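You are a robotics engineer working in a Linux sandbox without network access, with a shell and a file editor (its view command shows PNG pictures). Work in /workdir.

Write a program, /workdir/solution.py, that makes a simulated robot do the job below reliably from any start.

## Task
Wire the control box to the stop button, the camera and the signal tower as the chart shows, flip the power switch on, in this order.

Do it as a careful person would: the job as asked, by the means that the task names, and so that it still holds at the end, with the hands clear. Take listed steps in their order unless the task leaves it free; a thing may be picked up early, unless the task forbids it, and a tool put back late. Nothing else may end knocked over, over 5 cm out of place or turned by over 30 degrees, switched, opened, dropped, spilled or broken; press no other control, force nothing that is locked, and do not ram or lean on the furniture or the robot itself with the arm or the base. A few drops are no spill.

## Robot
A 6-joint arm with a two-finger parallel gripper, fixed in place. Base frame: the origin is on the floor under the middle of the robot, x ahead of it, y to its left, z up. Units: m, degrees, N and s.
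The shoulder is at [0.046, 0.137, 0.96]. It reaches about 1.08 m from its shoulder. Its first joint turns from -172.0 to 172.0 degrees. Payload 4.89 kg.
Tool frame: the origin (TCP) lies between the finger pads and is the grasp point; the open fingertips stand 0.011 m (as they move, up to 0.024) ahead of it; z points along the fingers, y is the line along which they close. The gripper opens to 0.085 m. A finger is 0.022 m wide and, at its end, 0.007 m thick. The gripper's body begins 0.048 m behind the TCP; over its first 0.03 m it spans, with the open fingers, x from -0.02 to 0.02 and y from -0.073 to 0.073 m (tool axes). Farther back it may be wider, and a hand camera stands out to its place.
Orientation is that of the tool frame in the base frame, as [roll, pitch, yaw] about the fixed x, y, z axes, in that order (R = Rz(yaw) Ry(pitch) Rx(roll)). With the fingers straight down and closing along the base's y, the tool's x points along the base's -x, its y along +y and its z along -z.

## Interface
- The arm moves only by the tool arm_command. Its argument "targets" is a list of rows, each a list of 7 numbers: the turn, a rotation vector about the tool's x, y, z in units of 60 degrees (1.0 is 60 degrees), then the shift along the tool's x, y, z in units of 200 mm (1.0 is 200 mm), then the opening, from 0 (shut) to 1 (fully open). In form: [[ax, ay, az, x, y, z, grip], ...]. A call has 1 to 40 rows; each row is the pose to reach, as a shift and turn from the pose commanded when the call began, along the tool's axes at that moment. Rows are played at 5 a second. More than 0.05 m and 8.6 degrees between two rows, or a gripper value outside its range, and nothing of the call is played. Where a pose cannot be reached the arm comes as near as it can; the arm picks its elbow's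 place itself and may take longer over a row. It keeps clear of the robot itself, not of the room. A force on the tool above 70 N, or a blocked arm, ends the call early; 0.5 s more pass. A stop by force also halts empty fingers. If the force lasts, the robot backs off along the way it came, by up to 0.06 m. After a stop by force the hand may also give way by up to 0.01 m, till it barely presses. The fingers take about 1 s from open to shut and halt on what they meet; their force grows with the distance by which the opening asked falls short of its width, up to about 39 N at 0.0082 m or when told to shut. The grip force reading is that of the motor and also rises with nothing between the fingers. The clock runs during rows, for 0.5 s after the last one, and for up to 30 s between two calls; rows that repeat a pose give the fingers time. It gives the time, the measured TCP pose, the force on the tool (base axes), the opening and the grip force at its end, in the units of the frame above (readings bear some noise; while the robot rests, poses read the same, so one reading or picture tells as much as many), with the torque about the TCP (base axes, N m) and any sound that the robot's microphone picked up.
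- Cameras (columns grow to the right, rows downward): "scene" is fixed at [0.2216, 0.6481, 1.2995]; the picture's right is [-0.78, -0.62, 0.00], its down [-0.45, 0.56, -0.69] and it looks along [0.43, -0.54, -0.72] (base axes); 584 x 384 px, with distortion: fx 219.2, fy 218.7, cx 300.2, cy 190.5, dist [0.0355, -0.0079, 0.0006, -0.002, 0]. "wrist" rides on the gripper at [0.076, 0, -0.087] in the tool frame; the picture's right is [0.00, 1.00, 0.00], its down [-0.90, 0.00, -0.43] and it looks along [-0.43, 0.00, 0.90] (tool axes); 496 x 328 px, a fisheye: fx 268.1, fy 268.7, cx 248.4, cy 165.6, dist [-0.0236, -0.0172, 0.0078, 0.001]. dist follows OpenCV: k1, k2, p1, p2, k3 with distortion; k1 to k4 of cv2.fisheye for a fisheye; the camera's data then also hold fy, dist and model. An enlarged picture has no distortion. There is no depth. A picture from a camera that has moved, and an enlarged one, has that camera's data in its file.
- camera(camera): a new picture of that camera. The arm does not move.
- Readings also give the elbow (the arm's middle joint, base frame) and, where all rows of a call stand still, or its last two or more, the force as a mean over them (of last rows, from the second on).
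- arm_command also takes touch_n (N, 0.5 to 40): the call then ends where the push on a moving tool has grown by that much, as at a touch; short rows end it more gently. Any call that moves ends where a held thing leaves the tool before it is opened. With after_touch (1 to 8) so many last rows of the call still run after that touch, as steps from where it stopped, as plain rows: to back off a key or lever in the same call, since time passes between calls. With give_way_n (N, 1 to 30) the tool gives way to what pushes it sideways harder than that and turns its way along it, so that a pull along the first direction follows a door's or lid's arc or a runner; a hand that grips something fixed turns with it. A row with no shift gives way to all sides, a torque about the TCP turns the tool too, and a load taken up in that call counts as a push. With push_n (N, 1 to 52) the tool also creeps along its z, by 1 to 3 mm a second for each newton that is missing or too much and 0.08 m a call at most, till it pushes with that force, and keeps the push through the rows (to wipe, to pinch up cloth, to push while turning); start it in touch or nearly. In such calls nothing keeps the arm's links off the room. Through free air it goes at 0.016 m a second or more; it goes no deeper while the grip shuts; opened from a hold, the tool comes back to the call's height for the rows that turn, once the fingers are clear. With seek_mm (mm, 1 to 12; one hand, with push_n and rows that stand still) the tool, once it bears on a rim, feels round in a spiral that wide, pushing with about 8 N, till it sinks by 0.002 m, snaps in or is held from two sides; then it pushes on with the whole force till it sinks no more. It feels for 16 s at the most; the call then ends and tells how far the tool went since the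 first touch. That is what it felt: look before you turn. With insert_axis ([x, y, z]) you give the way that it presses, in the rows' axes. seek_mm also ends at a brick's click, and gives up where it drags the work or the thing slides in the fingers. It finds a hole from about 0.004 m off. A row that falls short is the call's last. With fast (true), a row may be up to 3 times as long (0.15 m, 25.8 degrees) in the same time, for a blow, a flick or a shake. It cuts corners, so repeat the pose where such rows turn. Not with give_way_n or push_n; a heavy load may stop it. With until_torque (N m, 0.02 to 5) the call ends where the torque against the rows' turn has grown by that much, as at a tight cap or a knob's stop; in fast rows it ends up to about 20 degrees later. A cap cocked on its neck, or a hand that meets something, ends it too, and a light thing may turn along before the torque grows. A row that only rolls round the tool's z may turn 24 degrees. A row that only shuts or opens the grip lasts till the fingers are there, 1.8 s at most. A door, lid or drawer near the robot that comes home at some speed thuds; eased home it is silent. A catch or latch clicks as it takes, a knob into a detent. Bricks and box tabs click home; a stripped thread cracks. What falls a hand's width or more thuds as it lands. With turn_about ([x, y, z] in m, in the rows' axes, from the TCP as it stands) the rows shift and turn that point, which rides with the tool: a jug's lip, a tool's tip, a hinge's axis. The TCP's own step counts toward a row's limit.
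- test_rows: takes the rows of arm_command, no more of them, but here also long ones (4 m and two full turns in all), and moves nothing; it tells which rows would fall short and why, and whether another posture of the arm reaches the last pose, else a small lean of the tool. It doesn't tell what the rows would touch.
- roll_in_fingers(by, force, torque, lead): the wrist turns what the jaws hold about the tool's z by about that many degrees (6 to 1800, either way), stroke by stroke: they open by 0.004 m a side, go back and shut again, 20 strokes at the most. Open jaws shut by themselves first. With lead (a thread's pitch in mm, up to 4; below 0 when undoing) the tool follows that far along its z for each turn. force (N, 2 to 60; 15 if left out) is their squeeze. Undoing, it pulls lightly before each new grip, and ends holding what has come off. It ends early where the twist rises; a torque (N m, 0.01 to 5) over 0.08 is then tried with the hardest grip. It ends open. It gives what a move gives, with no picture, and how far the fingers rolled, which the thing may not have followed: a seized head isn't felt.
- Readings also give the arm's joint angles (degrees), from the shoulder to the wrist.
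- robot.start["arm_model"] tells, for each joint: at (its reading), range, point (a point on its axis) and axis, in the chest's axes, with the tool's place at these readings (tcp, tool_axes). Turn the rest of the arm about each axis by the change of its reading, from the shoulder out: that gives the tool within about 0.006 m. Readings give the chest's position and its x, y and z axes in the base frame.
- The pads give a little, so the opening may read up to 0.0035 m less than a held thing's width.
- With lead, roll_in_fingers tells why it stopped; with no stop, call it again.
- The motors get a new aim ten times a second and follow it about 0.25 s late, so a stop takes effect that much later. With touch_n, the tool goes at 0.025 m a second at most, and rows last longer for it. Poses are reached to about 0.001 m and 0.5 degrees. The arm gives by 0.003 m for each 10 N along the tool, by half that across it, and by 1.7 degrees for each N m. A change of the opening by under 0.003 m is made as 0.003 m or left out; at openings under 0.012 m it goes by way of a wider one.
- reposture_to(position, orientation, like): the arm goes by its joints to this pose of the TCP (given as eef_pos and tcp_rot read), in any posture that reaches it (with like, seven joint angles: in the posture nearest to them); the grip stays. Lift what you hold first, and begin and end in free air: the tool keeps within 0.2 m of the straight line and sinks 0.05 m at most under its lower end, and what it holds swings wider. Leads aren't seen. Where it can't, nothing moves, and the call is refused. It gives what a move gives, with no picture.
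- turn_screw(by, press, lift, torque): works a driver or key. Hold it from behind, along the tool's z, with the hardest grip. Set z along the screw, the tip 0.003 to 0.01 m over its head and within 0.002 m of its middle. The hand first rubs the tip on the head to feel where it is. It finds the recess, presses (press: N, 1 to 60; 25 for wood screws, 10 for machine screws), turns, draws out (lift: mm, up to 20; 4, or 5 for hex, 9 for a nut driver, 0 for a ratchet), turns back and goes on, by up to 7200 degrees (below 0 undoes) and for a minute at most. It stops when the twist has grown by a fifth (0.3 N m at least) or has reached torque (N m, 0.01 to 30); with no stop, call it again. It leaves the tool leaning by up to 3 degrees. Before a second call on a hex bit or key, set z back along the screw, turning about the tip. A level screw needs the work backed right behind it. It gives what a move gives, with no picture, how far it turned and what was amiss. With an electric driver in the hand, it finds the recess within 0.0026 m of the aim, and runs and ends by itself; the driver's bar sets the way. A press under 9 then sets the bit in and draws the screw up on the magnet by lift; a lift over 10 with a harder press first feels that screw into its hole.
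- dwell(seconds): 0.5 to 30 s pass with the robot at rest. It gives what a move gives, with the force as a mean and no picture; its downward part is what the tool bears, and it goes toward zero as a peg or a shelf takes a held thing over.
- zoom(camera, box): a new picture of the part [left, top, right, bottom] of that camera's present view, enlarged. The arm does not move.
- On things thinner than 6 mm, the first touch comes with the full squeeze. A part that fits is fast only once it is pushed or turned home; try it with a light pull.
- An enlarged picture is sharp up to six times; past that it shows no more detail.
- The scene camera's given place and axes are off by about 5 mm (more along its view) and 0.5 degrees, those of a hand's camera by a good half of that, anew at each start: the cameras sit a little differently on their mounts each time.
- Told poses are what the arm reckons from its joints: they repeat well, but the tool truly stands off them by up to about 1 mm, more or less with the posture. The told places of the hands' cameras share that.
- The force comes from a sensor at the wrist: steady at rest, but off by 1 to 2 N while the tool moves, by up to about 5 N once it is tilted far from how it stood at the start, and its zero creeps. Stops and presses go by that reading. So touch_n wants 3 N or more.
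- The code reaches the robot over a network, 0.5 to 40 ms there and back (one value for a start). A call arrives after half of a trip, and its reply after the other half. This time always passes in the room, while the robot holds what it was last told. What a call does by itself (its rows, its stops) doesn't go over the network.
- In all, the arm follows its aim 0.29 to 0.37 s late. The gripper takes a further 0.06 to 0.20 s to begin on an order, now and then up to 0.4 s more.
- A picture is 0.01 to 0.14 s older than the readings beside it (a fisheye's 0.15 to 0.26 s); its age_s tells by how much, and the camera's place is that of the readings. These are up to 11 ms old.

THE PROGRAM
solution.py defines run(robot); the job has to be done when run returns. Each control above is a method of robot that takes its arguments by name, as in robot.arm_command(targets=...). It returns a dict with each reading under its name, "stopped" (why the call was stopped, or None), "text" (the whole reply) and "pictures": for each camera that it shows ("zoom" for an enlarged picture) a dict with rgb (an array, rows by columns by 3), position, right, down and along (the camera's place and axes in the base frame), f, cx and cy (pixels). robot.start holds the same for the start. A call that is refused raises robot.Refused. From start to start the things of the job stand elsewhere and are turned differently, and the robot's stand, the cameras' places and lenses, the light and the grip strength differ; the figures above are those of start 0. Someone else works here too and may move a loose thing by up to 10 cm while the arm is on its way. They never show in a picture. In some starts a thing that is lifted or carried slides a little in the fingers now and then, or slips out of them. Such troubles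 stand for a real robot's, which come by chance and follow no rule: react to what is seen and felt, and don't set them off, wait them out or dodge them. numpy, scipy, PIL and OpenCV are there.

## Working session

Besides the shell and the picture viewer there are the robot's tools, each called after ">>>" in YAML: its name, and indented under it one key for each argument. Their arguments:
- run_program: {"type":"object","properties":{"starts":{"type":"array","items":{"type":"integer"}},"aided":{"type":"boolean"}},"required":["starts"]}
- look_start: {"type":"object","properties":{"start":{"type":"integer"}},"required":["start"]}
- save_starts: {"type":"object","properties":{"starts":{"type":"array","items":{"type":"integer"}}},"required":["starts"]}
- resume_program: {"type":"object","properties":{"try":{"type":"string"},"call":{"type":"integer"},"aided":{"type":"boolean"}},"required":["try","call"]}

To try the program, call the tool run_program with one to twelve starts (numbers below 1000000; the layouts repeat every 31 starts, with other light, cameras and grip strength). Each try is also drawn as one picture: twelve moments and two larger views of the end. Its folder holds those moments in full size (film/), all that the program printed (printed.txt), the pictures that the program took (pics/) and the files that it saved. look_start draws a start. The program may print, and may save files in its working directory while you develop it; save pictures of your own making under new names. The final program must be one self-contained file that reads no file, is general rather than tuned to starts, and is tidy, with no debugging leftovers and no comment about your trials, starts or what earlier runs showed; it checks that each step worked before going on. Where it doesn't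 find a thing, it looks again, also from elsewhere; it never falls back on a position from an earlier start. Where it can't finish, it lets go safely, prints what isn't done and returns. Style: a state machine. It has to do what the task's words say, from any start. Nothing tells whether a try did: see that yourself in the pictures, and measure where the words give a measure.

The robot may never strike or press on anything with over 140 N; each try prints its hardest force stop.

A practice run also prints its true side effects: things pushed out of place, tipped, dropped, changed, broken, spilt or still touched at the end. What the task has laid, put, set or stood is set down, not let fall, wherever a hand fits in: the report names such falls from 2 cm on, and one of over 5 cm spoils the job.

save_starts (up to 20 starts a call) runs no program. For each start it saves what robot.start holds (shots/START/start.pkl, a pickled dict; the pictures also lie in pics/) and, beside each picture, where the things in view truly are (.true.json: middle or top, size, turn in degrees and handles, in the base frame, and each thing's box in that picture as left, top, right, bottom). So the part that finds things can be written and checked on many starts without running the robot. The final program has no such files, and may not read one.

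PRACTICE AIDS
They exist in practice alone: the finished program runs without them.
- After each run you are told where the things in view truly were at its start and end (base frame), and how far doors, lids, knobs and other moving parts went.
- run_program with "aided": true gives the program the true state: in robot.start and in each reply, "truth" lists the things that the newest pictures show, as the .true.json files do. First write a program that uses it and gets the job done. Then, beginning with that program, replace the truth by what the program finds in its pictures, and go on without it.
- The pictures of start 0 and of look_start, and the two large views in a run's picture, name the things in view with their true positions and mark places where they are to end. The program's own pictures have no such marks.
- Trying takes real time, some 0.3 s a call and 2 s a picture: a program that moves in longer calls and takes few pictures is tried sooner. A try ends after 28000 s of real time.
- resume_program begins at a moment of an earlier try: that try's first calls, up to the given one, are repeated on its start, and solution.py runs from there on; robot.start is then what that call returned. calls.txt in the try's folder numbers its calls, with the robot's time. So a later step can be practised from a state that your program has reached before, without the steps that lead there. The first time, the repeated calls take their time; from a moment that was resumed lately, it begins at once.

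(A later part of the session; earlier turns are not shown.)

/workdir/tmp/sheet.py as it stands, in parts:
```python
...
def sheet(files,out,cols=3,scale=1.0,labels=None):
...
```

```bash
cd /workdir && cat dev/p2_arm.py dev/p3_sockets.py dev/ex7.py dev/hook.py dev/load.py dev/truths.py tmp/sheet.py
```

```text
# ------------------------------------------------------------------------------------ the arm
# The hand's axes: x ahead (away from its camera), y the closing line, z back along the fingers.

TOOL_TO_HAND = np.diag([-1.0, 1.0, -1.0])
FULL_OPENING = 0.085
FINGER_REACH = 0.024
FINGER_HALF_WIDTH = 0.011
CAMERA_PLACE = np.array([-0.076, 0.0, 0.087])
CAMERA_LINE = unit(np.array([0.43, 0.0, -0.90]))


class OutOfReach(Setback):
    pass


@dataclass(frozen=True)
class Pose:
    """The TCP's place and the hand's attitude: tilt swings the fingers ahead, lean to the left."""
    position: np.ndarray
    heading: float
    tilt: float = 0.0
    lean: float = 0.0

    @property
    def axes(self):
        return turn(self.heading, 0.0, self.lean) @ turn(0.0, self.tilt)

    @classmethod
    def from_axes(cls, position, axes):
        heading, lean, dip = Rotation.from_matrix(axes).as_euler("ZXY", degrees=True)
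        return cls(position, heading, -dip, lean)

    @classmethod
    def putting(cls, hand_point, at, heading, tilt=0.0, lean=0.0):
        """The pose that brings a point given in the hand's axes to a place."""
        pose = cls(np.asarray(at, float), heading, tilt, lean)
        return pose.shifted(-pose.axes @ hand_point)

    @classmethod
    def looking(cls, at, distance, heading, tilt):
        return cls.putting(CAMERA_PLACE + distance * CAMERA_LINE, at, heading, tilt)

    def shifted(self, by):
        return replace(self, position=self.position + by)

    def raised_to(self, height):
        return self.shifted(Z * max(0.0, height - self.position[2]))

    def place(self, hand_points):
        return np.asarray(hand_points) @ self.axes.T + self.position

    def towards(self, other, share):
        """The pose part of the way to another; headings are taken as they are, unwrapped."""
        return Pose(*(a + (b - a) * share for a, b in zip(vars(self).values(), vars(other).values())))


def finger_outline(opening, side):
    """Convex solids, in the hand's axes, that hold one finger and its links."""
    inner = opening / 2
    tip = -FINGER_REACH + 0.013 * (opening / FULL_OPENING) ** 2.5
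    stations = [(0.011, inner, inner + 0.008, tip), (0.012, inner, inner + 0.016, tip + 0.020),
                (0.016, inner, inner + 0.020, tip + 0.036), (0.020, 0.0, inner + 0.033, tip + 0.050),
                (0.020, 0.0, 0.062 + 0.13 * opening, 0.070), (0.020, 0.0, 0.055, 0.095)]
    rings = [np.array([(x, side * y, z) for x in (-half, half) for y in (near, far)])
             for half, near, far, z in stations]
    return [np.vstack(pair) for pair in zip(rings, rings[1:])]


def hand_balls(opening):
    """Centres (hand's axes) and radii of balls that trace the hand and its camera."""
    edges = [solid[:4] + (solid[4:] - solid[:4]) * share for side in (-1, 1)
             for solid in finger_outline(opening, side) for share in (0.0, 0.33, 0.67)]
    balls = [(*point, 0.0) for point in np.vstack(edges)]
    balls += [(0.0, 0.0, z, 0.040) for z in (0.112, 0.14, 0.17, 0.20)] + [(0.0, 0.0, 0.24, 0.055)]
    balls += [(-0.080, y, 0.096, 0.025) for y in (-0.01, 0.01)] + [(-0.055, 0.0, 0.125, 0.02)]
    balls = np.array(balls)
    return balls[:, :3], balls[:, 3]


def clearance(pose, opening, boxes):
    """The least gap between the hand and boxes that lie square to the frame."""
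    centres, radii = hand_balls(opening)
    points = pose.place(centres)[:, None]
    outside = np.maximum(boxes[:, 0] - points, points - boxes[:, 1])
    gaps = np.linalg.norm(np.maximum(outside, 0), axis=2) + np.minimum(outside.max(axis=2), 0)
    return float((gaps - radii[:, None]).min())


class Arm:
    """Moves the hand through poses given in self.frame, and keeps track of what was commanded."""

    def __init__(self, robot):
        self.robot = robot
        self.frame = BASE
        self.reply = robot.start
        self.sounds = []
        self.opening = min(robot.start["gripper_width"], FULL_OPENING)
        self.commanded = self.reading()
        model = robot.start["arm_model"]
        points, axes = np.array(model["point"]), np.array(model["axis"])
        self.shoulder = np.array([*points[0, :2], points[1, 2]]) + robot.start["chest position"]
        self.arm_length = sum(np.linalg.norm(np.cross(points[a] - points[b], axes[1]))
                              for a, b in ((3, 1), (4, 3)))
        self.wrist_link = abs((points[6] - points[5]) @ axes[5])
        self.wrist_offset = (points[6] - points[0]) @ axes[1]
        self.wrist_to_tcp = abs((model["tcp"] - points[5]) @ axes[6])

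    def reading(self):
        axes = Rotation.from_euler("xyz", self.reply["tcp_rot"], degrees=True).as_matrix()
        return np.array(self.reply["eef_pos"]), axes @ TOOL_TO_HAND

    def in_frame(self, position, axes):
        return Pose.from_axes(self.frame.from_base(position), self.frame.axes.T @ axes)

    @property
    def pose(self):
        return self.in_frame(*self.commanded)

    @property
    def measured(self):
        return self.in_frame(*self.reading())

    @property
    def force(self):
        return np.array(self.reply.get("mean force", self.reply["wrist_force"])) @ self.frame.axes

    @property
    def width(self):
        return self.reply["gripper_width"]

    def posture(self, pose):
        """The first joint's angle, the last one's, and how much farther the arm could stretch."""
        ahead, _, up = (self.frame.axes @ pose.axes).T
        wrist = self.frame.to_base(pose.position) + up * self.wrist_to_tcp - self.shoulder
        radius = max(np.hypot(*wrist[:2]), 0.2)
        swing = heading_of(wrist) - np.degrees(np.arcsin(self.wrist_offset / radius))
        sideways = level(swing + 90.0)
        outward = unit(np.cross(sideways, up))
        stretch = np.linalg.norm(wrist - self.wrist_link * outward - self.wrist_offset * sideways)
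        roll = np.degrees(np.arctan2(np.cross(ahead, outward) @ up, ahead @ outward))
        return swing, roll, self.arm_length - stretch if stretch > 0.17 else 0.0

    def reaches(self, pose, spare=0.010):
        _, roll, left = self.posture(pose)
        return abs(roll) < 171.0 and left > spare

    def way(self, waypoints, step):
        """The poses of the rows through the waypoints; the hand turns as its last joint allows."""
        poses = [self.pose]
        for goal in waypoints:
            here = poses[-1]
            (swing_a, roll_a, _), (swing_b, roll_b, _) = self.posture(here), self.posture(goal)
            rough = here.heading + wrap(swing_b - swing_a) - (roll_b - roll_a)
            goal = replace(goal, heading=rough + wrap(goal.heading - rough))
            angle = (np.hypot(goal.heading - here.heading, goal.tilt - here.tilt)
                     + abs(goal.lean - here.lean))
            length = np.linalg.norm(goal.position - here.position)
            count = int(max(1, np.ceil(length / step), np.ceil(angle / min(7.5, 500 * step))))
            poses += [here.towards(goal, (k + 1) / count) for k in range(count)]
        return poses[1:]

    def move(self, *waypoints, opening=None, step=0.04, rest=0, touch=None):
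        """Goes through the waypoints, then rests for some rows. Tells whether a touch ended it."""
        if opening is not None:
            self.opening = float(np.clip(opening, 0.0, FULL_OPENING))
        poses = self.way(waypoints or [self.pose], step)
        poses += poses[-1:] * rest
        while poses:
            first = self.pose
            turned = np.cumsum(np.abs(wrap(np.diff([pose.heading for pose in [first] + poses]))))
            count = min(40, np.searchsorted(turned, 140.0))
            if self.play(poses[:count], touch):
                return True
            poses = poses[count:]
        return False

    def play(self, poses, touch):
        """One call of arm_command."""
        start, start_axes = self.commanded
        tool = start_axes @ TOOL_TO_HAND
        goals = [(self.frame.to_base(pose.position), self.frame.axes @ pose.axes) for pose in poses]
        rows = [[*Rotation.from_matrix(tool.T @ axes @ TOOL_TO_HAND).as_rotvec(degrees=True) / 60.0,
                 *tool.T @ (position - start) / 0.2, self.opening / FULL_OPENING]
                for position, axes in goals]
        options = {"touch_n": touch} if touch else {}
        self.reply = self.robot.arm_command(targets=np.array(rows).tolist(), **options)
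        self.sounds.append(str(self.reply.get("heard", "")))
        stop = self.reply["stopped"] or ""
        if "as much as was asked" in stop:
            self.commanded = self.nearest_on([self.commanded] + goals)
            return True
        if stop or "out of reach" in self.reply["text"]:
            self.commanded = self.reading()
            raise Setback(stop) if stop else OutOfReach("a pose was out of reach")
        self.commanded = goals[-1]
        return False

    def nearest_on(self, goals):
        """The pose on the line through the goals that is nearest to the measured one."""
        position, axes = self.reading()
        best = (np.inf, position, axes)
        for (a, a_axes), (b, b_axes) in zip(goals, goals[1:]):
            share = np.clip((position - a) @ (b - a) / max((b - a) @ (b - a), 1e-12), 0.0, 1.0)
            between = a_axes @ Rotation.from_rotvec(
                Rotation.from_matrix(a_axes.T @ b_axes).as_rotvec() * share).as_matrix()
            miss = (np.linalg.norm(a + (b - a) * share - position)
                    + 0.05 * np.linalg.norm(between - axes))
            if miss < best[0]:
                best = (miss, a + (b - a) * share, between)
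        return best[1:]

    def go(self, *waypoints, **options):
        """A move through free air that ends at rest, and is checked against the readings."""
        self.move(*waypoints, rest=2, **options)
        (aim, aim_axes), (position, axes) = self.commanded, self.reading()
        if np.linalg.norm(aim - position) > 0.0025 or np.linalg.norm(aim_axes - axes) > 0.025:
            goal = self.pose
            self.commanded = position, axes
            self.move(goal, rest=2, step=0.01)

    def set_opening(self, opening):
        self.move(opening=opening, rest=3)


# ---------------------------------------------------------------------------------- sockets

FACE_GRAIN = 0.00025
Sighting = namedtuple("Sighting", "socket picture pixel")


def socket_pattern(socket, blur):
    """How a socket looks on its face: a dark hole, or on the black camera a bright rim."""
    x, z = np.meshgrid(*(np.arange(-n, n + 1) * FACE_GRAIN for n in (40, 30)))
    if socket in WIRING["blue"]:
        outside = np.maximum(abs(x) - 0.0062, abs(z) - 0.0043)
    else:
        outside = np.hypot(x, z) - 0.0032
    pattern = (outside > 0) & (outside < 0.0009) if socket == "NET" else outside > 0
    return cv2.GaussianBlur(pattern.astype(np.float32), (0, 0), blur / FACE_GRAIN)


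def peak_of(scores):
    """The row, column (both finer than a cell) and height of the peak, or None at the border."""
    row, column = np.unravel_index(np.argmax(scores), scores.shape)
    if not (0 < row < scores.shape[0] - 1 and 0 < column < scores.shape[1] - 1):
        return None
    fine = [(c - a) / (2 * (2 * b - a - c) + 1e-12) for a, b, c
            in (scores[row - 1:row + 2, column], scores[row, column - 1:column + 2])]
    return row + fine[0], column + fine[1], scores[row, column]


def sight_socket(view, socket, near, span):
    """Where on the face the view shows this socket, within span of a guess; else None."""
    ray = near - view.position
    if not view.shows(near, 12) or unit(ray)[1] < 0.45 or np.linalg.norm(ray) > 0.36:
        return None
    cells = int(span / FACE_GRAIN)
    grid = plane(near, X, Z, *(np.arange(-n - cells, n + cells + 1) * FACE_GRAIN for n in (40, 30)))
    blur = max(0.0003, 0.7 * np.linalg.norm(ray) / view.focal[0])
    face = cv2.GaussianBlur(view.sample(grid)[..., 1], (0, 0), 1.0)
    peak = peak_of(cv2.matchTemplate(face, socket_pattern(socket, blur), cv2.TM_CCOEFF_NORMED))
    if peak is None or peak[2] < (0.55 if socket == "NET" else 0.8):
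        return None
    return near + ((peak[1] - cells) * X + (peak[0] - cells) * Z) * FACE_GRAIN


class Survey:
    """Fits the rig frame, the sockets and the hand camera's mount to pictures of the sockets."""

    def __init__(self, rough):
        self.rough = self.frame = rough
        self.mount = np.zeros(6)
        self.sockets = {name: np.array([x, 0.0, SOCKET_Z]) for name, x in SOCKET_X.items()}
        self.built = np.array(list(self.sockets.values()))
        self.pictures, self.sightings = [], []
        self.table_height = None

    def view(self, picture):
        return View(picture, self.frame, self.mount)

    def sight(self, span):
        self.sightings = []
        for picture, (name, near) in product(self.pictures, self.sockets.items()):
            view = self.view(picture)
            place = sight_socket(view, name, near, span)
            if place is not None:
                self.sightings.append(Sighting(name, picture, view.project(place)))

    def add(self, picture):
        self.pictures.append(picture)
        for span in (0.016, 0.004):
            self.sight(span)
            self.fit()

    def fit(self):
        names = list(self.sockets)

        def misses(state):
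            frame, mount, sockets = Frame(state[:3], state[3]), state[4:10], state[10:].reshape(-1, 3)
            views = {id(picture): View(picture, frame, mount) for picture in self.pictures}
            seen = [(views[id(s.picture)].project(sockets[names.index(s.socket)]) - s.pixel) / 0.4
                    for s in self.sightings]
            felt = 0.0 if self.table_height is None else (state[2] - self.table_height) / 0.0004
            return np.hstack([*seen, felt, (state[:3] - self.rough.origin) / 0.03,
                              (state[3] - self.rough.yaw) / 3.0, mount[:3] / 0.003, mount[3:] / 0.005,
                              np.ravel((sockets - self.built) / [0.003, 0.0005, 0.0005])])

        start = np.hstack([self.frame.origin, self.frame.yaw, self.mount, *self.sockets.values()])
        scale = np.full(len(start), 0.001)
        scale[3] = 0.1
        state = least_squares(misses, start, x_scale=scale, loss="soft_l1", f_scale=2.0,
                              max_nfev=25).x
        self.frame, self.mount = Frame(state[:3], state[3]), state[4:10]
        self.sockets = dict(zip(names, state[10:].reshape(-1, 3)))

    def seldom_seen(self):
        counted = [sighting.socket for sighting in self.sightings]
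        return [name for name in self.sockets if counted.count(name) < 2]

def run(robot):
    arm=Arm(robot)
    shot=lambda:robot.camera(camera='wrist')['pictures']['wrist']
    rig=find_rig(robot.start['pictures']['scene'])
    if rig is None:
        for az in (50,20,80,-10,-40):
            arm.go(Pose(level(az)*0.5+Z*1.15,az,15.0)); rig=find_rig(shot())
            if rig: break
    arm.frame=rig
    for x in (0.0,-0.05,-0.1):
        p=Pose.looking(np.array([x,0,0.06]),0.42,90,10)
        if arm.reaches(p): break
    arm.go(p.raised_to(arm.pose.position[2]),p); r2=find_rig(shot()); log('rig',rig,r2)
    sv=Survey(r2); arm.frame=r2
    for x,h,t,d in ((-0.07,90,40,0.25),(-0.2,120,40,0.22),(-0.2,90,20,0.23),(-0.15,55,30,0.23),(-0.04,90,20,0.23),(0.02,120,40,0.22),(0.14,90,25,0.24),(0.2,60,40,0.22),(0.24,90,40,0.22)):
        p=Pose.looking(np.array([x,0,0.04]),d,h,t)
        log(x,h,t,arm.posture(p),clearance(p,0.085,DEVICES))
        if not arm.reaches(p): continue
        arm.go(p); sv.add(shot()); arm.frame=sv.frame
        log('   ',len(sv.sightings),sv.frame,np.round(sv.mount*1e3,1))
    log('SOCK',{k:np.round(v*1e3,1).tolist() for k,v in sv.sockets.items()},sv.seldom_seen())
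    for x in (0.2,0.0,-0.2):
        p=Pose.looking(np.array([x,-0.13,0.0]),0.33,90,-10)
        log(x,arm.posture(p))
        if arm.reaches(p): arm.go(p); shot()
    _pk.dump((sv.frame.origin,sv.frame.yaw,sv.mount),open('sv.pkl','wb'))


# ---- dev hook
import pickle as _pk, time as _tm, traceback as _tb
_LOG = open('log.txt', 'w')
def log(*a): print(*a, file=_LOG, flush=True)
class _Spy:
    def __init__(s, robot): s._r = robot; s.n = 0; s.last = robot.start; s.pics = []; s.start = robot.start; s.Refused = robot.Refused
    def __getattr__(s, name):
        f = getattr(s._r, name)
        def call(**kw):
            r = f(**kw); s.n += 1
            if 'eef_pos' in r: s.last = r
            for cam, p in (r.get('pictures') or {}).items():
                s.pics.append({'n': s.n, 'cam': cam, 'pic': p, 'tcp': s.last['eef_pos'], 'rot': s.last['tcp_rot'], 'w': s.last['gripper_width'], 'truth': r.get('truth')})
            if name == 'arm_command':
                log(f"#{s.n} t={r['clock']} rows={len(kw['targets'])} p={r['eef_pos']} r={r['tcp_rot']} F={r.get('mean force', r['wrist_force'])} w={r['gripper_width']} j7={r['joint angles'][6]} el={r['joint angles'][3]} {r.get('heard', '')} {(r['stopped'] or '')[:110]} {[l[:120] for l in r['text'].splitlines() if 'reach' in l] or ''}")
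            else: log(f"#{s.n} {name}")
            return r
        return call
_run = run
def run(robot):
    spy = _Spy(robot); t = _tm.time()
    try: _run(spy)
    finally:
        log('real', round(_tm.time() - t), 'pics', len(spy.pics))
        for p in spy.pics: p['pic'] = {**p['pic'], 'rgb': cv2.imencode('.png', np.ascontiguousarray(p['pic']['rgb']))[1]}
        _pk.dump(spy.pics, open('pics.pkl', 'wb'))
import pickle,cv2,glob,os,numpy as np
def pics(d):
    L=pickle.load(open(d+'/pics.pkl','rb'))
    for p in L: p['pic']['rgb']=cv2.imdecode(p['pic']['rgb'],1)
    return L
def src(*parts):
    return ''.join(open(f'/workdir/dev/{p}').read() for p in parts)
import json,pickle,numpy as np
def layout(i):
    t={}
    for c in('scene','wrist'):
        for th in json.load(open(f'/workdir/shots/{i%31}/pics/000_{c}.true.json'))['things']:
            t[(th['name'],tuple(th['centre']))]=th
    return list(t.values())
def rig(i):
    sw=[t for t in layout(i) if t['name']=='power switch']
    if not sw: return None
    y=np.array(sw[0]['axis']);y/=np.linalg.norm(y)
    return np.array([*sw[0]['pivot'][:2],0.74])-0.037*y,np.degrees(np.arctan2(y[1],y[0]))-90
import sys,cv2,numpy as np
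def sheet(files,out,cols=3,scale=1.0,labels=None):
    ims=[]
    for i,f in enumerate(files):
        im=cv2.imread(f) if isinstance(f,str) else f
        im=cv2.resize(im,None,fx=scale,fy=scale,interpolation=cv2.INTER_AREA if scale<1 else cv2.INTER_CUBIC)
        if labels: cv2.putText(im,str(labels[i]),(4,18),0,0.6,(0,255,255),2)
        ims.append(im)
    h=max(i.shape[0] for i in ims);w=max(i.shape[1] for i in ims)
    rows=(len(ims)+cols-1)//cols
    S=np.zeros((rows*h,cols*w,3),np.uint8)
    for i,im in enumerate(ims):
        r,c=divmod(i,cols);S[r*h:r*h+im.shape[0],c*w:c*w+im.shape[1]]=im
    cv2.imwrite(out,S)
```

```bash
cd /workdir && cat dev/ex6.py dev/lib0.py tmp/t_ov.py; cat shots/4/pics/000_scene.true.json | head -c 3500; nproc; free -g
```

```text
LOG=open('log.txt','w')
def log(*a): print(*a,file=LOG,flush=True)
def run(robot):
    a=Arm(robot); o,T,h=truth_frame(robot)
    W=lambda *v:o+T@np.array(v)
    def brief(r): return f"F={r.get('mean force',r['wrist_force'])} w={r['gripper_width']} {r.get('heard','')} {(r['stopped'] or '')[:250]}"
    def plugs(r,nm): return sorted([(t['centre'],t['yaw'],t['tilt']) for t in r['truth'] if t['name']==nm],key=lambda t:np.linalg.norm(t[0]-a.mp))[:1]
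    def shot(n): r={**a.r,**robot.camera(camera='wrist')}; a.r=r; a.save(n,r['pictures']['wrist']); return r
    tr=robot.start['truth']
    a.move(W(0,-0.25,0.25),tool_R(h))
    y=T[:,1]
    for nm,sx,back,hh,s,tipd in (('red plug',-0.265,0.003,0.7474,0.0205,0.0275),('blue plug',-0.04,0.005,0.7465,0.0215,0.0315)):
        t=[t for t in tr if t['name']==nm][0]; c=np.array(t['centre']); yaw=t['yaw']+90
        d=np.array([np.cos(np.radians(yaw)),np.sin(np.radians(yaw)),0]); c[2]=hh
        R=tool_R(yaw,20); G=c-back*d; off=np.array([0,0,s])
        a.move(G-R@off+[0,0,0.06],R,0.38,hold=1)
        r=a.move(G-R@off,step=0.01,hold=1); r=a.move(g=0,hold=2); log('grip',brief(r),plugs(shot('grip'+nm[0]),nm))
        r=a.move(a.p+[0,0,0.035],step=0.01)
        R=tool_R(h,20); S=W(sx+0.0005,-0.037,0.0402); tip=off+R.T@y*tipd
        r=a.move(S-y*0.05-R@tip,R,step=0.015,astep=6,hold=1); r=shot('front'+nm[0]); log('front',brief(r),plugs(r,nm))
        a.save('frontz'+nm[0],robot.zoom(camera='wrist',box=[188,150,308,270])['pictures']['zoom'])
        for dx,dz in (((4,0),(3,0),(2,0),(-2,0),(0,4),(0,3),(0,-3),(0,-2),(0,0)) if nm[0]=='r' else ((1.5,0),(1,0),(-1,0),(-1.5,0),(-2,0))):
            Q=S+T@np.array([dx,0,dz])*1e-3
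            a.move(Q-y*0.012-R@tip,R,step=0.01,hold=1); p0=plugs(a.r,nm)[0][0]
            out=[]
            for k in (3,6,9):
                r=a.move(Q+y*0.001*k-R@tip,step=0.003,hold=3); out.append((np.round(T.T@(a.mp+a.mR@tip-S)*1e3,1).tolist(),r['mean force'][1]))
            log(nm[0],dx,dz,p0,out,plugs(r,nm),r.get('heard',''))
            r=a.move(Q-y*0.006-R@tip,step=0.004,hold=2)
        Q=S+T@np.array([2.5,0,-3])*1e-3
        a.move(Q-y*0.002-R@tip,R,step=0.01,hold=1)
        r=a.take(robot.arm_command(targets=[[0,0,0,0,0,0,0]]*3,push_n=40,seek_mm=5,insert_axis=[float(v) for v in R.T@y]))
        log('seek',np.round(T.T@(a.mp+a.mR@tip-S)*1e3,1),'\n'.join(l for l in r['text'].split('\n') if not l.startswith(('chest','elbow','joint'))),r['stopped'],plugs(r,nm))
        r=a.take(robot.dwell(seconds=1)); log(brief(r))
        a.p,a.R=a.mp.copy(),a.mR.copy()
        r=a.move(a.p-y*0.002,hold=2);log(brief(r),np.round(T.T@(a.mp+a.mR@tip-S)*1e3,1))
        r=a.move(g=0.35,hold=2);log(brief(r),np.round(T.T@(a.mp+a.mR@tip-S)*1e3,1)); r=a.move(a.p-R[:,2]*0.06); r=shot('after'+nm[0]);log(brief(r),plugs(r,nm))
        a.p,a.R=a.mp.copy(),a.mR.copy()
        a.move(W(-0.1,-0.2,0.25),tool_R(h))
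import numpy as np, cv2, pickle, time, os
from scipy.spatial.transform import Rotation as Rot

def rpy(r): return Rot.from_euler('xyz', r, degrees=True).as_matrix()
def tool_R(heading, tilt=0.0):
    """heading: direction (deg) of the tool's -x; tilt: fingers lean towards the heading."""
    h=np.radians(heading)
    f=np.array([np.cos(h),np.sin(h),0]); d=np.array([0,0,-1.0])
    t=np.radians(tilt)
    z=d*np.cos(t)+f*np.sin(t); x=-(f*np.cos(t)-d*np.sin(t))
    return np.column_stack([x,np.cross(z,x),z])
class Arm:
    def __init__(s,robot):
        s.robot=robot; s.take(robot.start); s.p=s.mp.copy(); s.R=s.mR.copy(); s.g=1.0; s.n=0
    def take(s,r):
        s.r=r; s.mp=np.array(r['eef_pos']); s.mR=rpy(r['tcp_rot']); return r
    def rows(s,p,R,g,step=0.04,astep=8.0,hold=0):
        dp=s.R.T@(np.array(p)-s.p); rv=Rot.from_matrix(s.R.T@R).as_rotvec(degrees=True)
        n=int(max(1,np.ceil(np.linalg.norm(dp)/step),np.ceil(np.linalg.norm(rv)/astep)))
        rows=[[*(rv*k/n/60),*(dp*k/n/0.2),g] for k in range(1,n+1)]
        return [[float(v) for v in r] for r in rows+[rows[-1]]*hold]
    def move(s,p=None,R=None,g=None,step=0.04,astep=8.0,hold=0,**kw):
        p=s.p if p is None else np.array(p,float); R=s.R if R is None else R; g=s.g if g is None else g
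        r=s.take(s.robot.arm_command(targets=s.rows(p,R,g,step,astep,hold),**kw))
        s.g=g
        if r['stopped']: s.p,s.R=s.mp.copy(),s.mR.copy()
        else: s.p,s.R=p.copy(),R.copy()
        return r
    def save(s,name,pic):
        pickle.dump({'pic':pic,'tcp':s.mp,'R':s.mR,'truth':s.r.get('truth')},open(f'{name}.pkl','wb'))
        cv2.imwrite(f'{name}.png',pic['rgb'][...,::-1])
def truth_frame(robot):
    tr=robot.start['truth']
    if isinstance(tr,dict): tr=tr.get('things',tr)
    sw=[t for t in tr if t['name']=='power switch'][0]
    y=np.array(sw['axis']);y/=np.linalg.norm(y);x=np.cross(y,[0,0,1])
    o=np.array([*sw['pivot'][:2],0.74])
    return o,np.column_stack([x,y,[0,0,1]]),np.degrees(np.arctan2(y[1],y[0]))
def project(pic,P):
    P=np.atleast_2d(P)-pic['position']
    x,y,z=P@pic['right'],P@pic['down'],P@pic['along']
    f=pic['f'];fy=pic.get('fy',f);m=pic.get('model')
    if m=='fisheye':
        r=np.hypot(x,y);th=np.arctan2(r,z);k=pic['dist']
        s=th*(1+k[0]*th**2+k[1]*th**4+k[2]*th**6+k[3]*th**8)/np.maximum(r,1e-12);u,v=x*s,y*s
    else:
        u,v=x/z,y/z
        if m=='radial':
            k1,k2,p1,p2,k3=pic['dist'];r2=u*u+v*v;s=1+k1*r2+k2*r2**2+k3*r2**3
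            u,v=u*s+2*p1*u*v+p2*(r2+2*u*u),v*s+p1*(r2+2*v*v)+2*p2*u*v
    return np.column_stack([u*f+pic['cx'],v*fy+pic['cy']])
def rays(pic,uv):
    uv=np.atleast_2d(uv).astype(float);f=pic['f'];fy=pic.get('fy',f);m=pic.get('model')
    K=np.array([[f,0,pic['cx']],[0,fy,pic['cy']],[0,0,1]])
    if m=='fisheye': n=cv2.fisheye.undistortPoints(uv[None],K,np.array(pic['dist']))[0]
    elif m=='radial': n=cv2.undistortPoints(uv[None],K,np.array(pic['dist']))[:,0]
    else: n=(uv-[pic['cx'],pic['cy']])/f
    d=n[:,:1]*pic['right']+n[:,1:]*pic['down']+pic['along']
    return d/np.linalg.norm(d,axis=1,keepdims=True)
def rectify(pic,o,ex,ey,xr,yr,res):
    xs=np.arange(xr[0],xr[1],res);ys=np.arange(yr[1],yr[0],-res)
    X,Y=np.meshgrid(xs,ys);P=o+X[...,None]*ex+Y[...,None]*ey
    uv=project(pic,P.reshape(-1,3)).reshape(*X.shape,2).astype(np.float32)
    return cv2.remap(pic['rgb'],uv[...,0],uv[...,1],cv2.INTER_CUBIC)
import sys;sys.path[:0]=['/workdir/dev','/workdir/tmp']
from load import *;from sheet import sheet
exec(src('p1_base.py','p2_arm.py','p3_sockets.py'))
ims=[];sc=[]
for d in sorted(glob.glob('/workdir/runs/011_*')):
    o,yaw,m=pickle.load(open(d+'/sv.pkl','rb'));P=pics(d)
    v=View(P[-2]['pic'],Frame(o,yaw),m)
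    g=plane(Z*0.006,X,Y,np.arange(-0.42,0.5,0.001),np.arange(0.05,-0.36,-0.001))
    im=v.sample(g);ims.append(im.astype(np.uint8)[...,::-1])
    t=np.median(im[100:300,150:700].reshape(-1,3),0);print(d,t)
    n=im/t;r,gr,b=np.moveaxis(n,-1,0)
    sc.append(np.clip(np.dstack([(b-np.maximum(gr,r))/(b+gr+0.3)*3,(np.minimum(gr,r)-b)/(gr+b+0.3)*1.4,(r-1.5*np.maximum(gr,b))/(r+gr+0.3)*1.4])*255,0,255).astype(np.uint8))
sheet([x for p in zip(ims,sc) for x in p],'/workdir/tmp/a.png',2,0.8)
{"time_s": 0.0, "things": [{"name": "red lead", "centre": [0.511, 0.532, 0.744], "corners": [[0.355, 0.533, 0.747], [0.664, 0.546, 0.747], [0.664, 0.546, 0.747], [0.355, 0.533, 0.747]], "top_z": 0.747, "box": [234, 216, 307, 227]}, {"name": "red plug", "centre": [0.332, 0.534, 0.747], "size": [0.016, 0.016, 0.05], "yaw": 88.0, "tilt": 90, "foot_top_z": [0.737, 0.758], "box": [221, 223, 234, 228]}, {"name": "red plug", "centre": [0.686, 0.549, 0.747], "size": [0.016, 0.016, 0.05], "yaw": -83.0, "tilt": 90, "foot_top_z": [0.737, 0.758], "box": [306, 213, 317, 218]}, {"name": "blue lead", "centre": [0.462, 0.477, 0.743], "corners": [[0.639, 0.444, 0.746], [0.639, 0.444, 0.746], [0.285, 0.508, 0.746], [0.285, 0.508, 0.746]], "top_z": 0.746, "box": [215, 228, 307, 232]}, {"name": "blue plug", "centre": [0.261, 0.514, 0.746], "size": [0.016, 0.013, 0.053], "yaw": 77.0, "tilt": 90, "foot_top_z": [0.74, 0.753], "box": [201, 228, 215, 233]}, {"name": "blue plug", "centre": [0.663, 0.44, 0.746], "size": [0.016, 0.013, 0.053], "yaw": -100.0, "tilt": 90, "foot_top_z": [0.74, 0.753], "box": [307, 226, 320, 231]}, {"name": "yellow lead", "centre": [0.712, 0.412, 0.743], "corners": [[0.921, 0.391, 0.747], [0.921, 0.391, 0.747], [0.503, 0.427, 0.747], [0.503, 0.427, 0.747]], "top_z": 0.747, "box": [274, 227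, 378, 236]}, {"name": "yellow plug", "centre": [0.48, 0.429, 0.747], "size": [0.016, 0.016, 0.05], "yaw": 85.0, "tilt": 90, "foot_top_z": [0.737, 0.758], "box": [261, 232, 274, 237]}, {"name": "yellow plug", "centre": [0.944, 0.389, 0.747], "size": [0.016, 0.016, 0.05], "yaw": -95.0, "tilt": 90, "foot_top_z": [0.737, 0.758], "box": [378, 224, 390, 229]}, {"name": "power switch", "centre": [0.545, 0.632, 0.816], "handles": [[0.553, 0.632, 0.822]], "moves": "turns", "axis": [0.0, 1.0, 0.0], "pivot": [0.545, 0.632, 0.816], "now": -10.0, "shut_open": [-10.0, 10.0]}]}2
               total        used        free      shared  buff/cache   available
Mem:               3           0           3           0           0           3
Swap:              0           0           0
```

View /workdir/tmp/a.png

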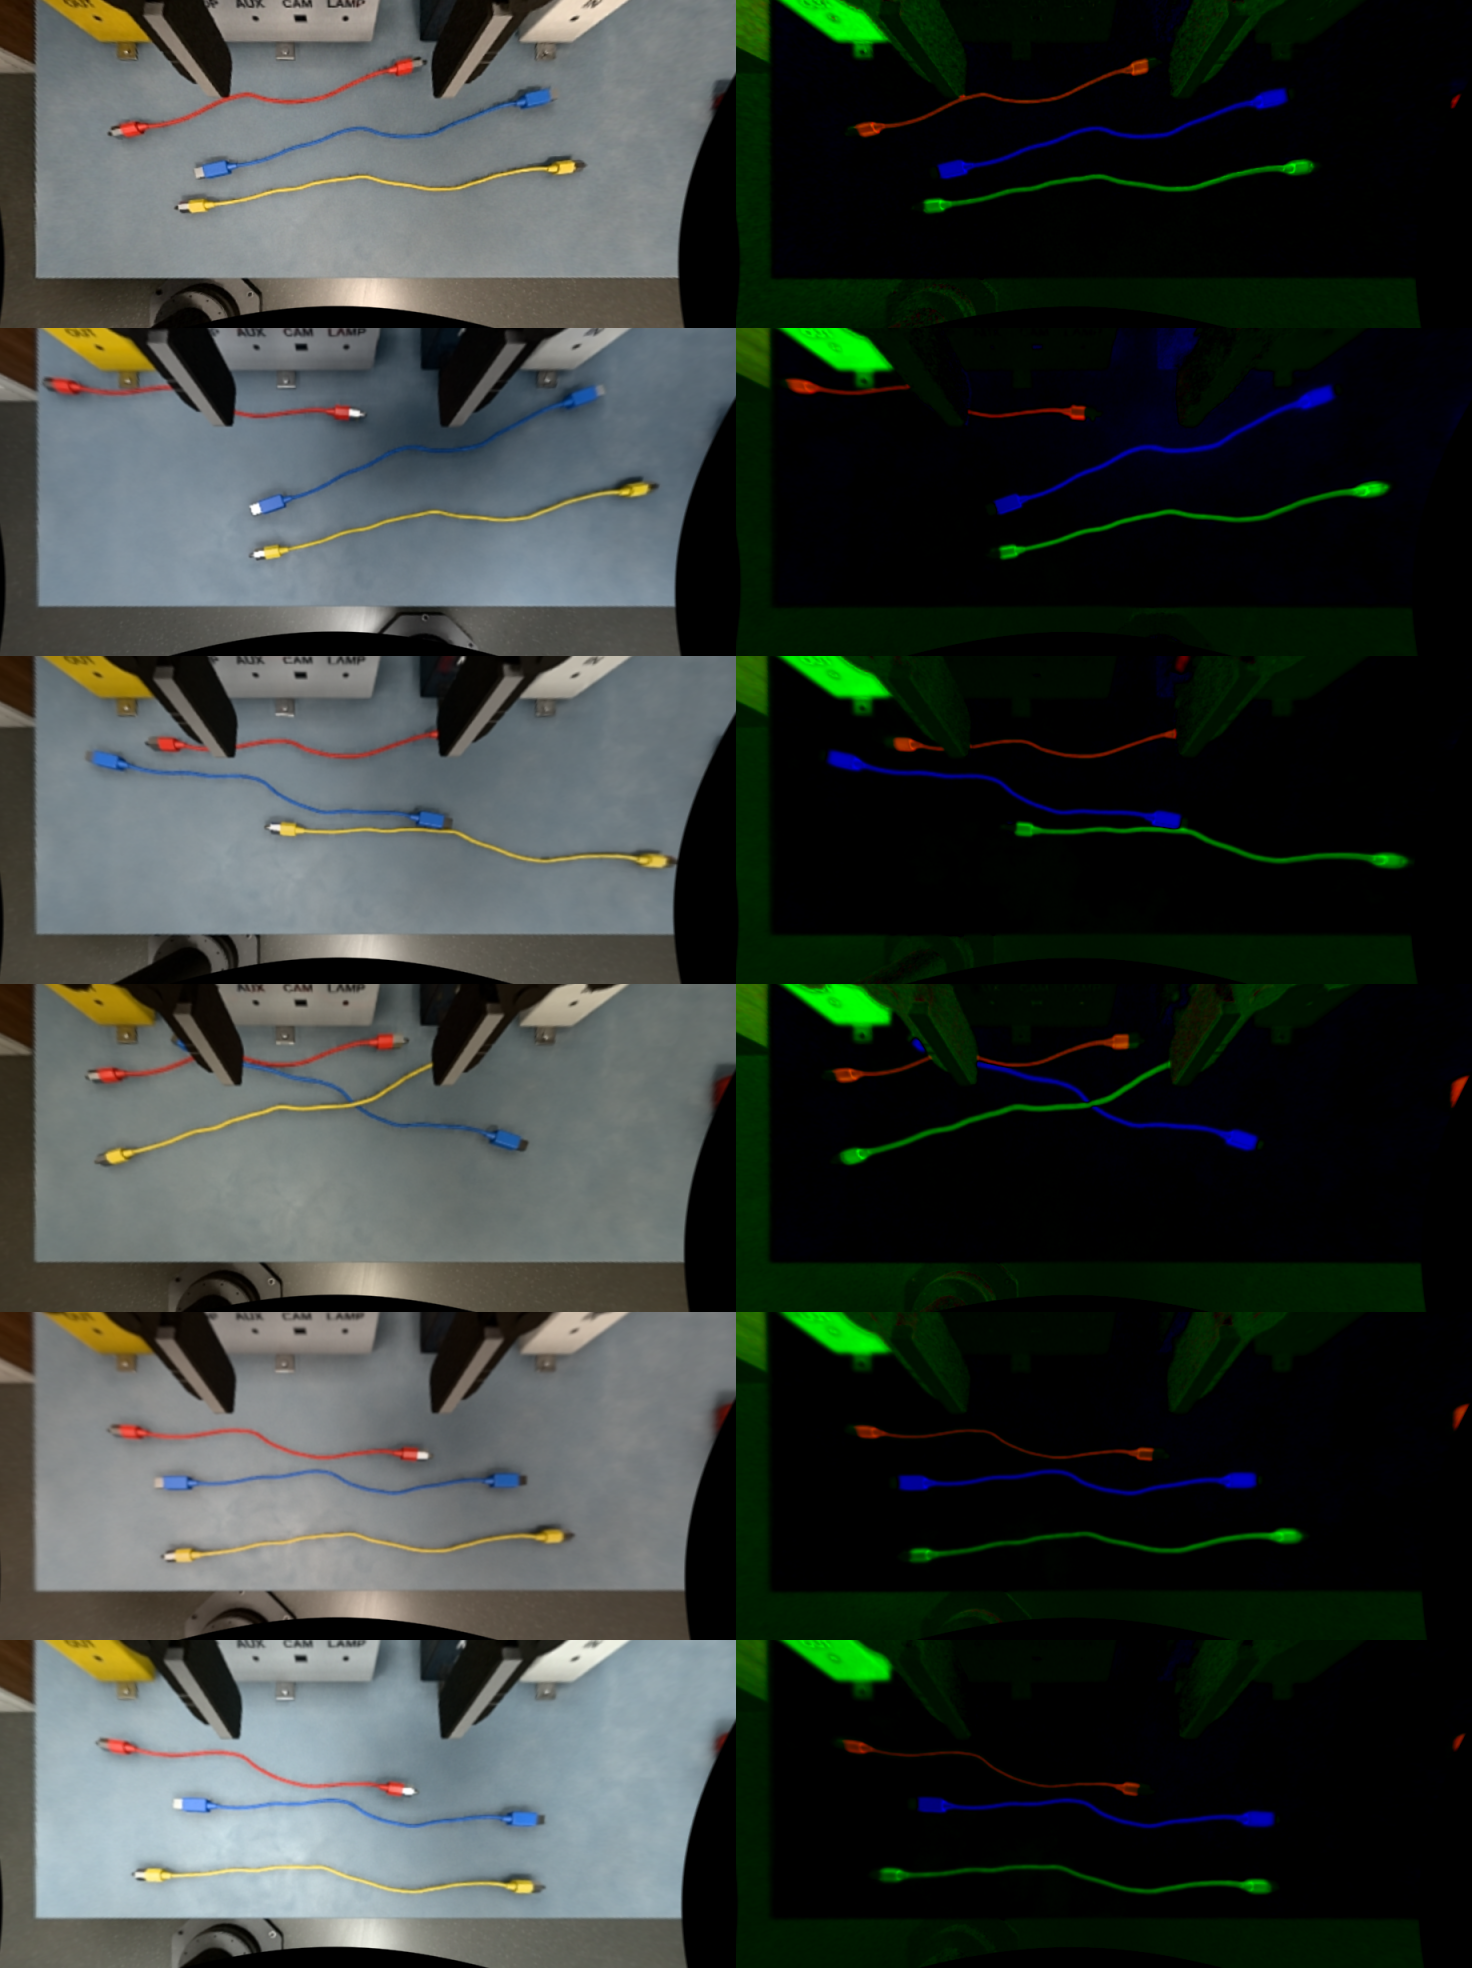

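```bash
cd /workdir && ls runs/005_start0 runs/008_start0 runs/010_start0 runs/007_start0 && python3 -c "
import sys;sys.path[:0]=['tmp']
from sheet import sheet
fs=['runs/005_start0/rtop.png','runs/005_start0/btop.png','runs/005_start0/ytop.png','runs/010_start0/frontzr.png','runs/010_start0/frontzb.png','runs/008_start0/frontzr.png','runs/010_start0/frontr.png','runs/010_start0/afterr.png','runs/010_start0/afterb.png']
sheet(fs,'tmp/a.png',3,1.0)"
```

```text
runs/005_start0:
bside.pkl
bside.png
btop.pkl
btop.png
calls.txt
film
film.png
pics
printed.txt
rside.pkl
rside.png
rtop.pkl
rtop.png
s00.pkl
s00.png
s01.pkl
s01.png
s02.pkl
s02.png
s10.pkl
s10.png
s11.pkl
s11.png
s12.pkl
s12.png
s20.pkl
s20.png
s21.pkl
s21.png
s22.pkl
s22.png
s30.pkl
s30.png
s31.pkl
s31.png
s32.pkl
s32.png
s40.pkl
s40.png
s41.pkl
s41.png
s42.pkl
s42.png
solution.py
yside.pkl
yside.png
ytop.pkl
ytop.png

runs/007_start0:
after.pkl
after.png
calls.txt
down.pkl
down.png
film
film.png
front.pkl
front.png
grip.pkl
grip.png
in.pkl
in.png
inz.pkl
inz.png
log.txt
near.pkl
near.png
nearz.pkl
nearz.png
pics
pre.pkl
pre.png
printed.txt
solution.py
top.pkl
top.png

runs/008_start0:
afterb.pkl
afterb.png
afterr.pkl
afterr.png
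calls.txt
f0.pkl
f0.png
f1.pkl
f1.png
f2.pkl
f2.png
film
film.png
frontb.pkl
frontb.png
frontr.pkl
frontr.png
frontzb.pkl
frontzb.png
frontzr.pkl
frontzr.png
gripb.pkl
gripb.png
gripr.pkl
gripr.png
log.txt
pics
printed.txt
solution.py
sw0.pkl
sw0.png
sw1.pkl
sw1.png
t0.pkl
t0.png
t1.pkl
t1.png
t2.pkl
t2.png
top.pkl
top.png
x.pkl
x.png

runs/010_start0:
afterb.pkl
afterb.png
afterr.pkl
afterr.png
calls.txt
film
film.png
frontb.pkl
frontb.png
frontr.pkl
frontr.png
frontzb.pkl
frontzb.png
frontzr.pkl
frontzr.png
gripb.pkl
gripb.png
gripr.pkl
gripr.png
log.txt
pics
printed.txt
solution.py
```

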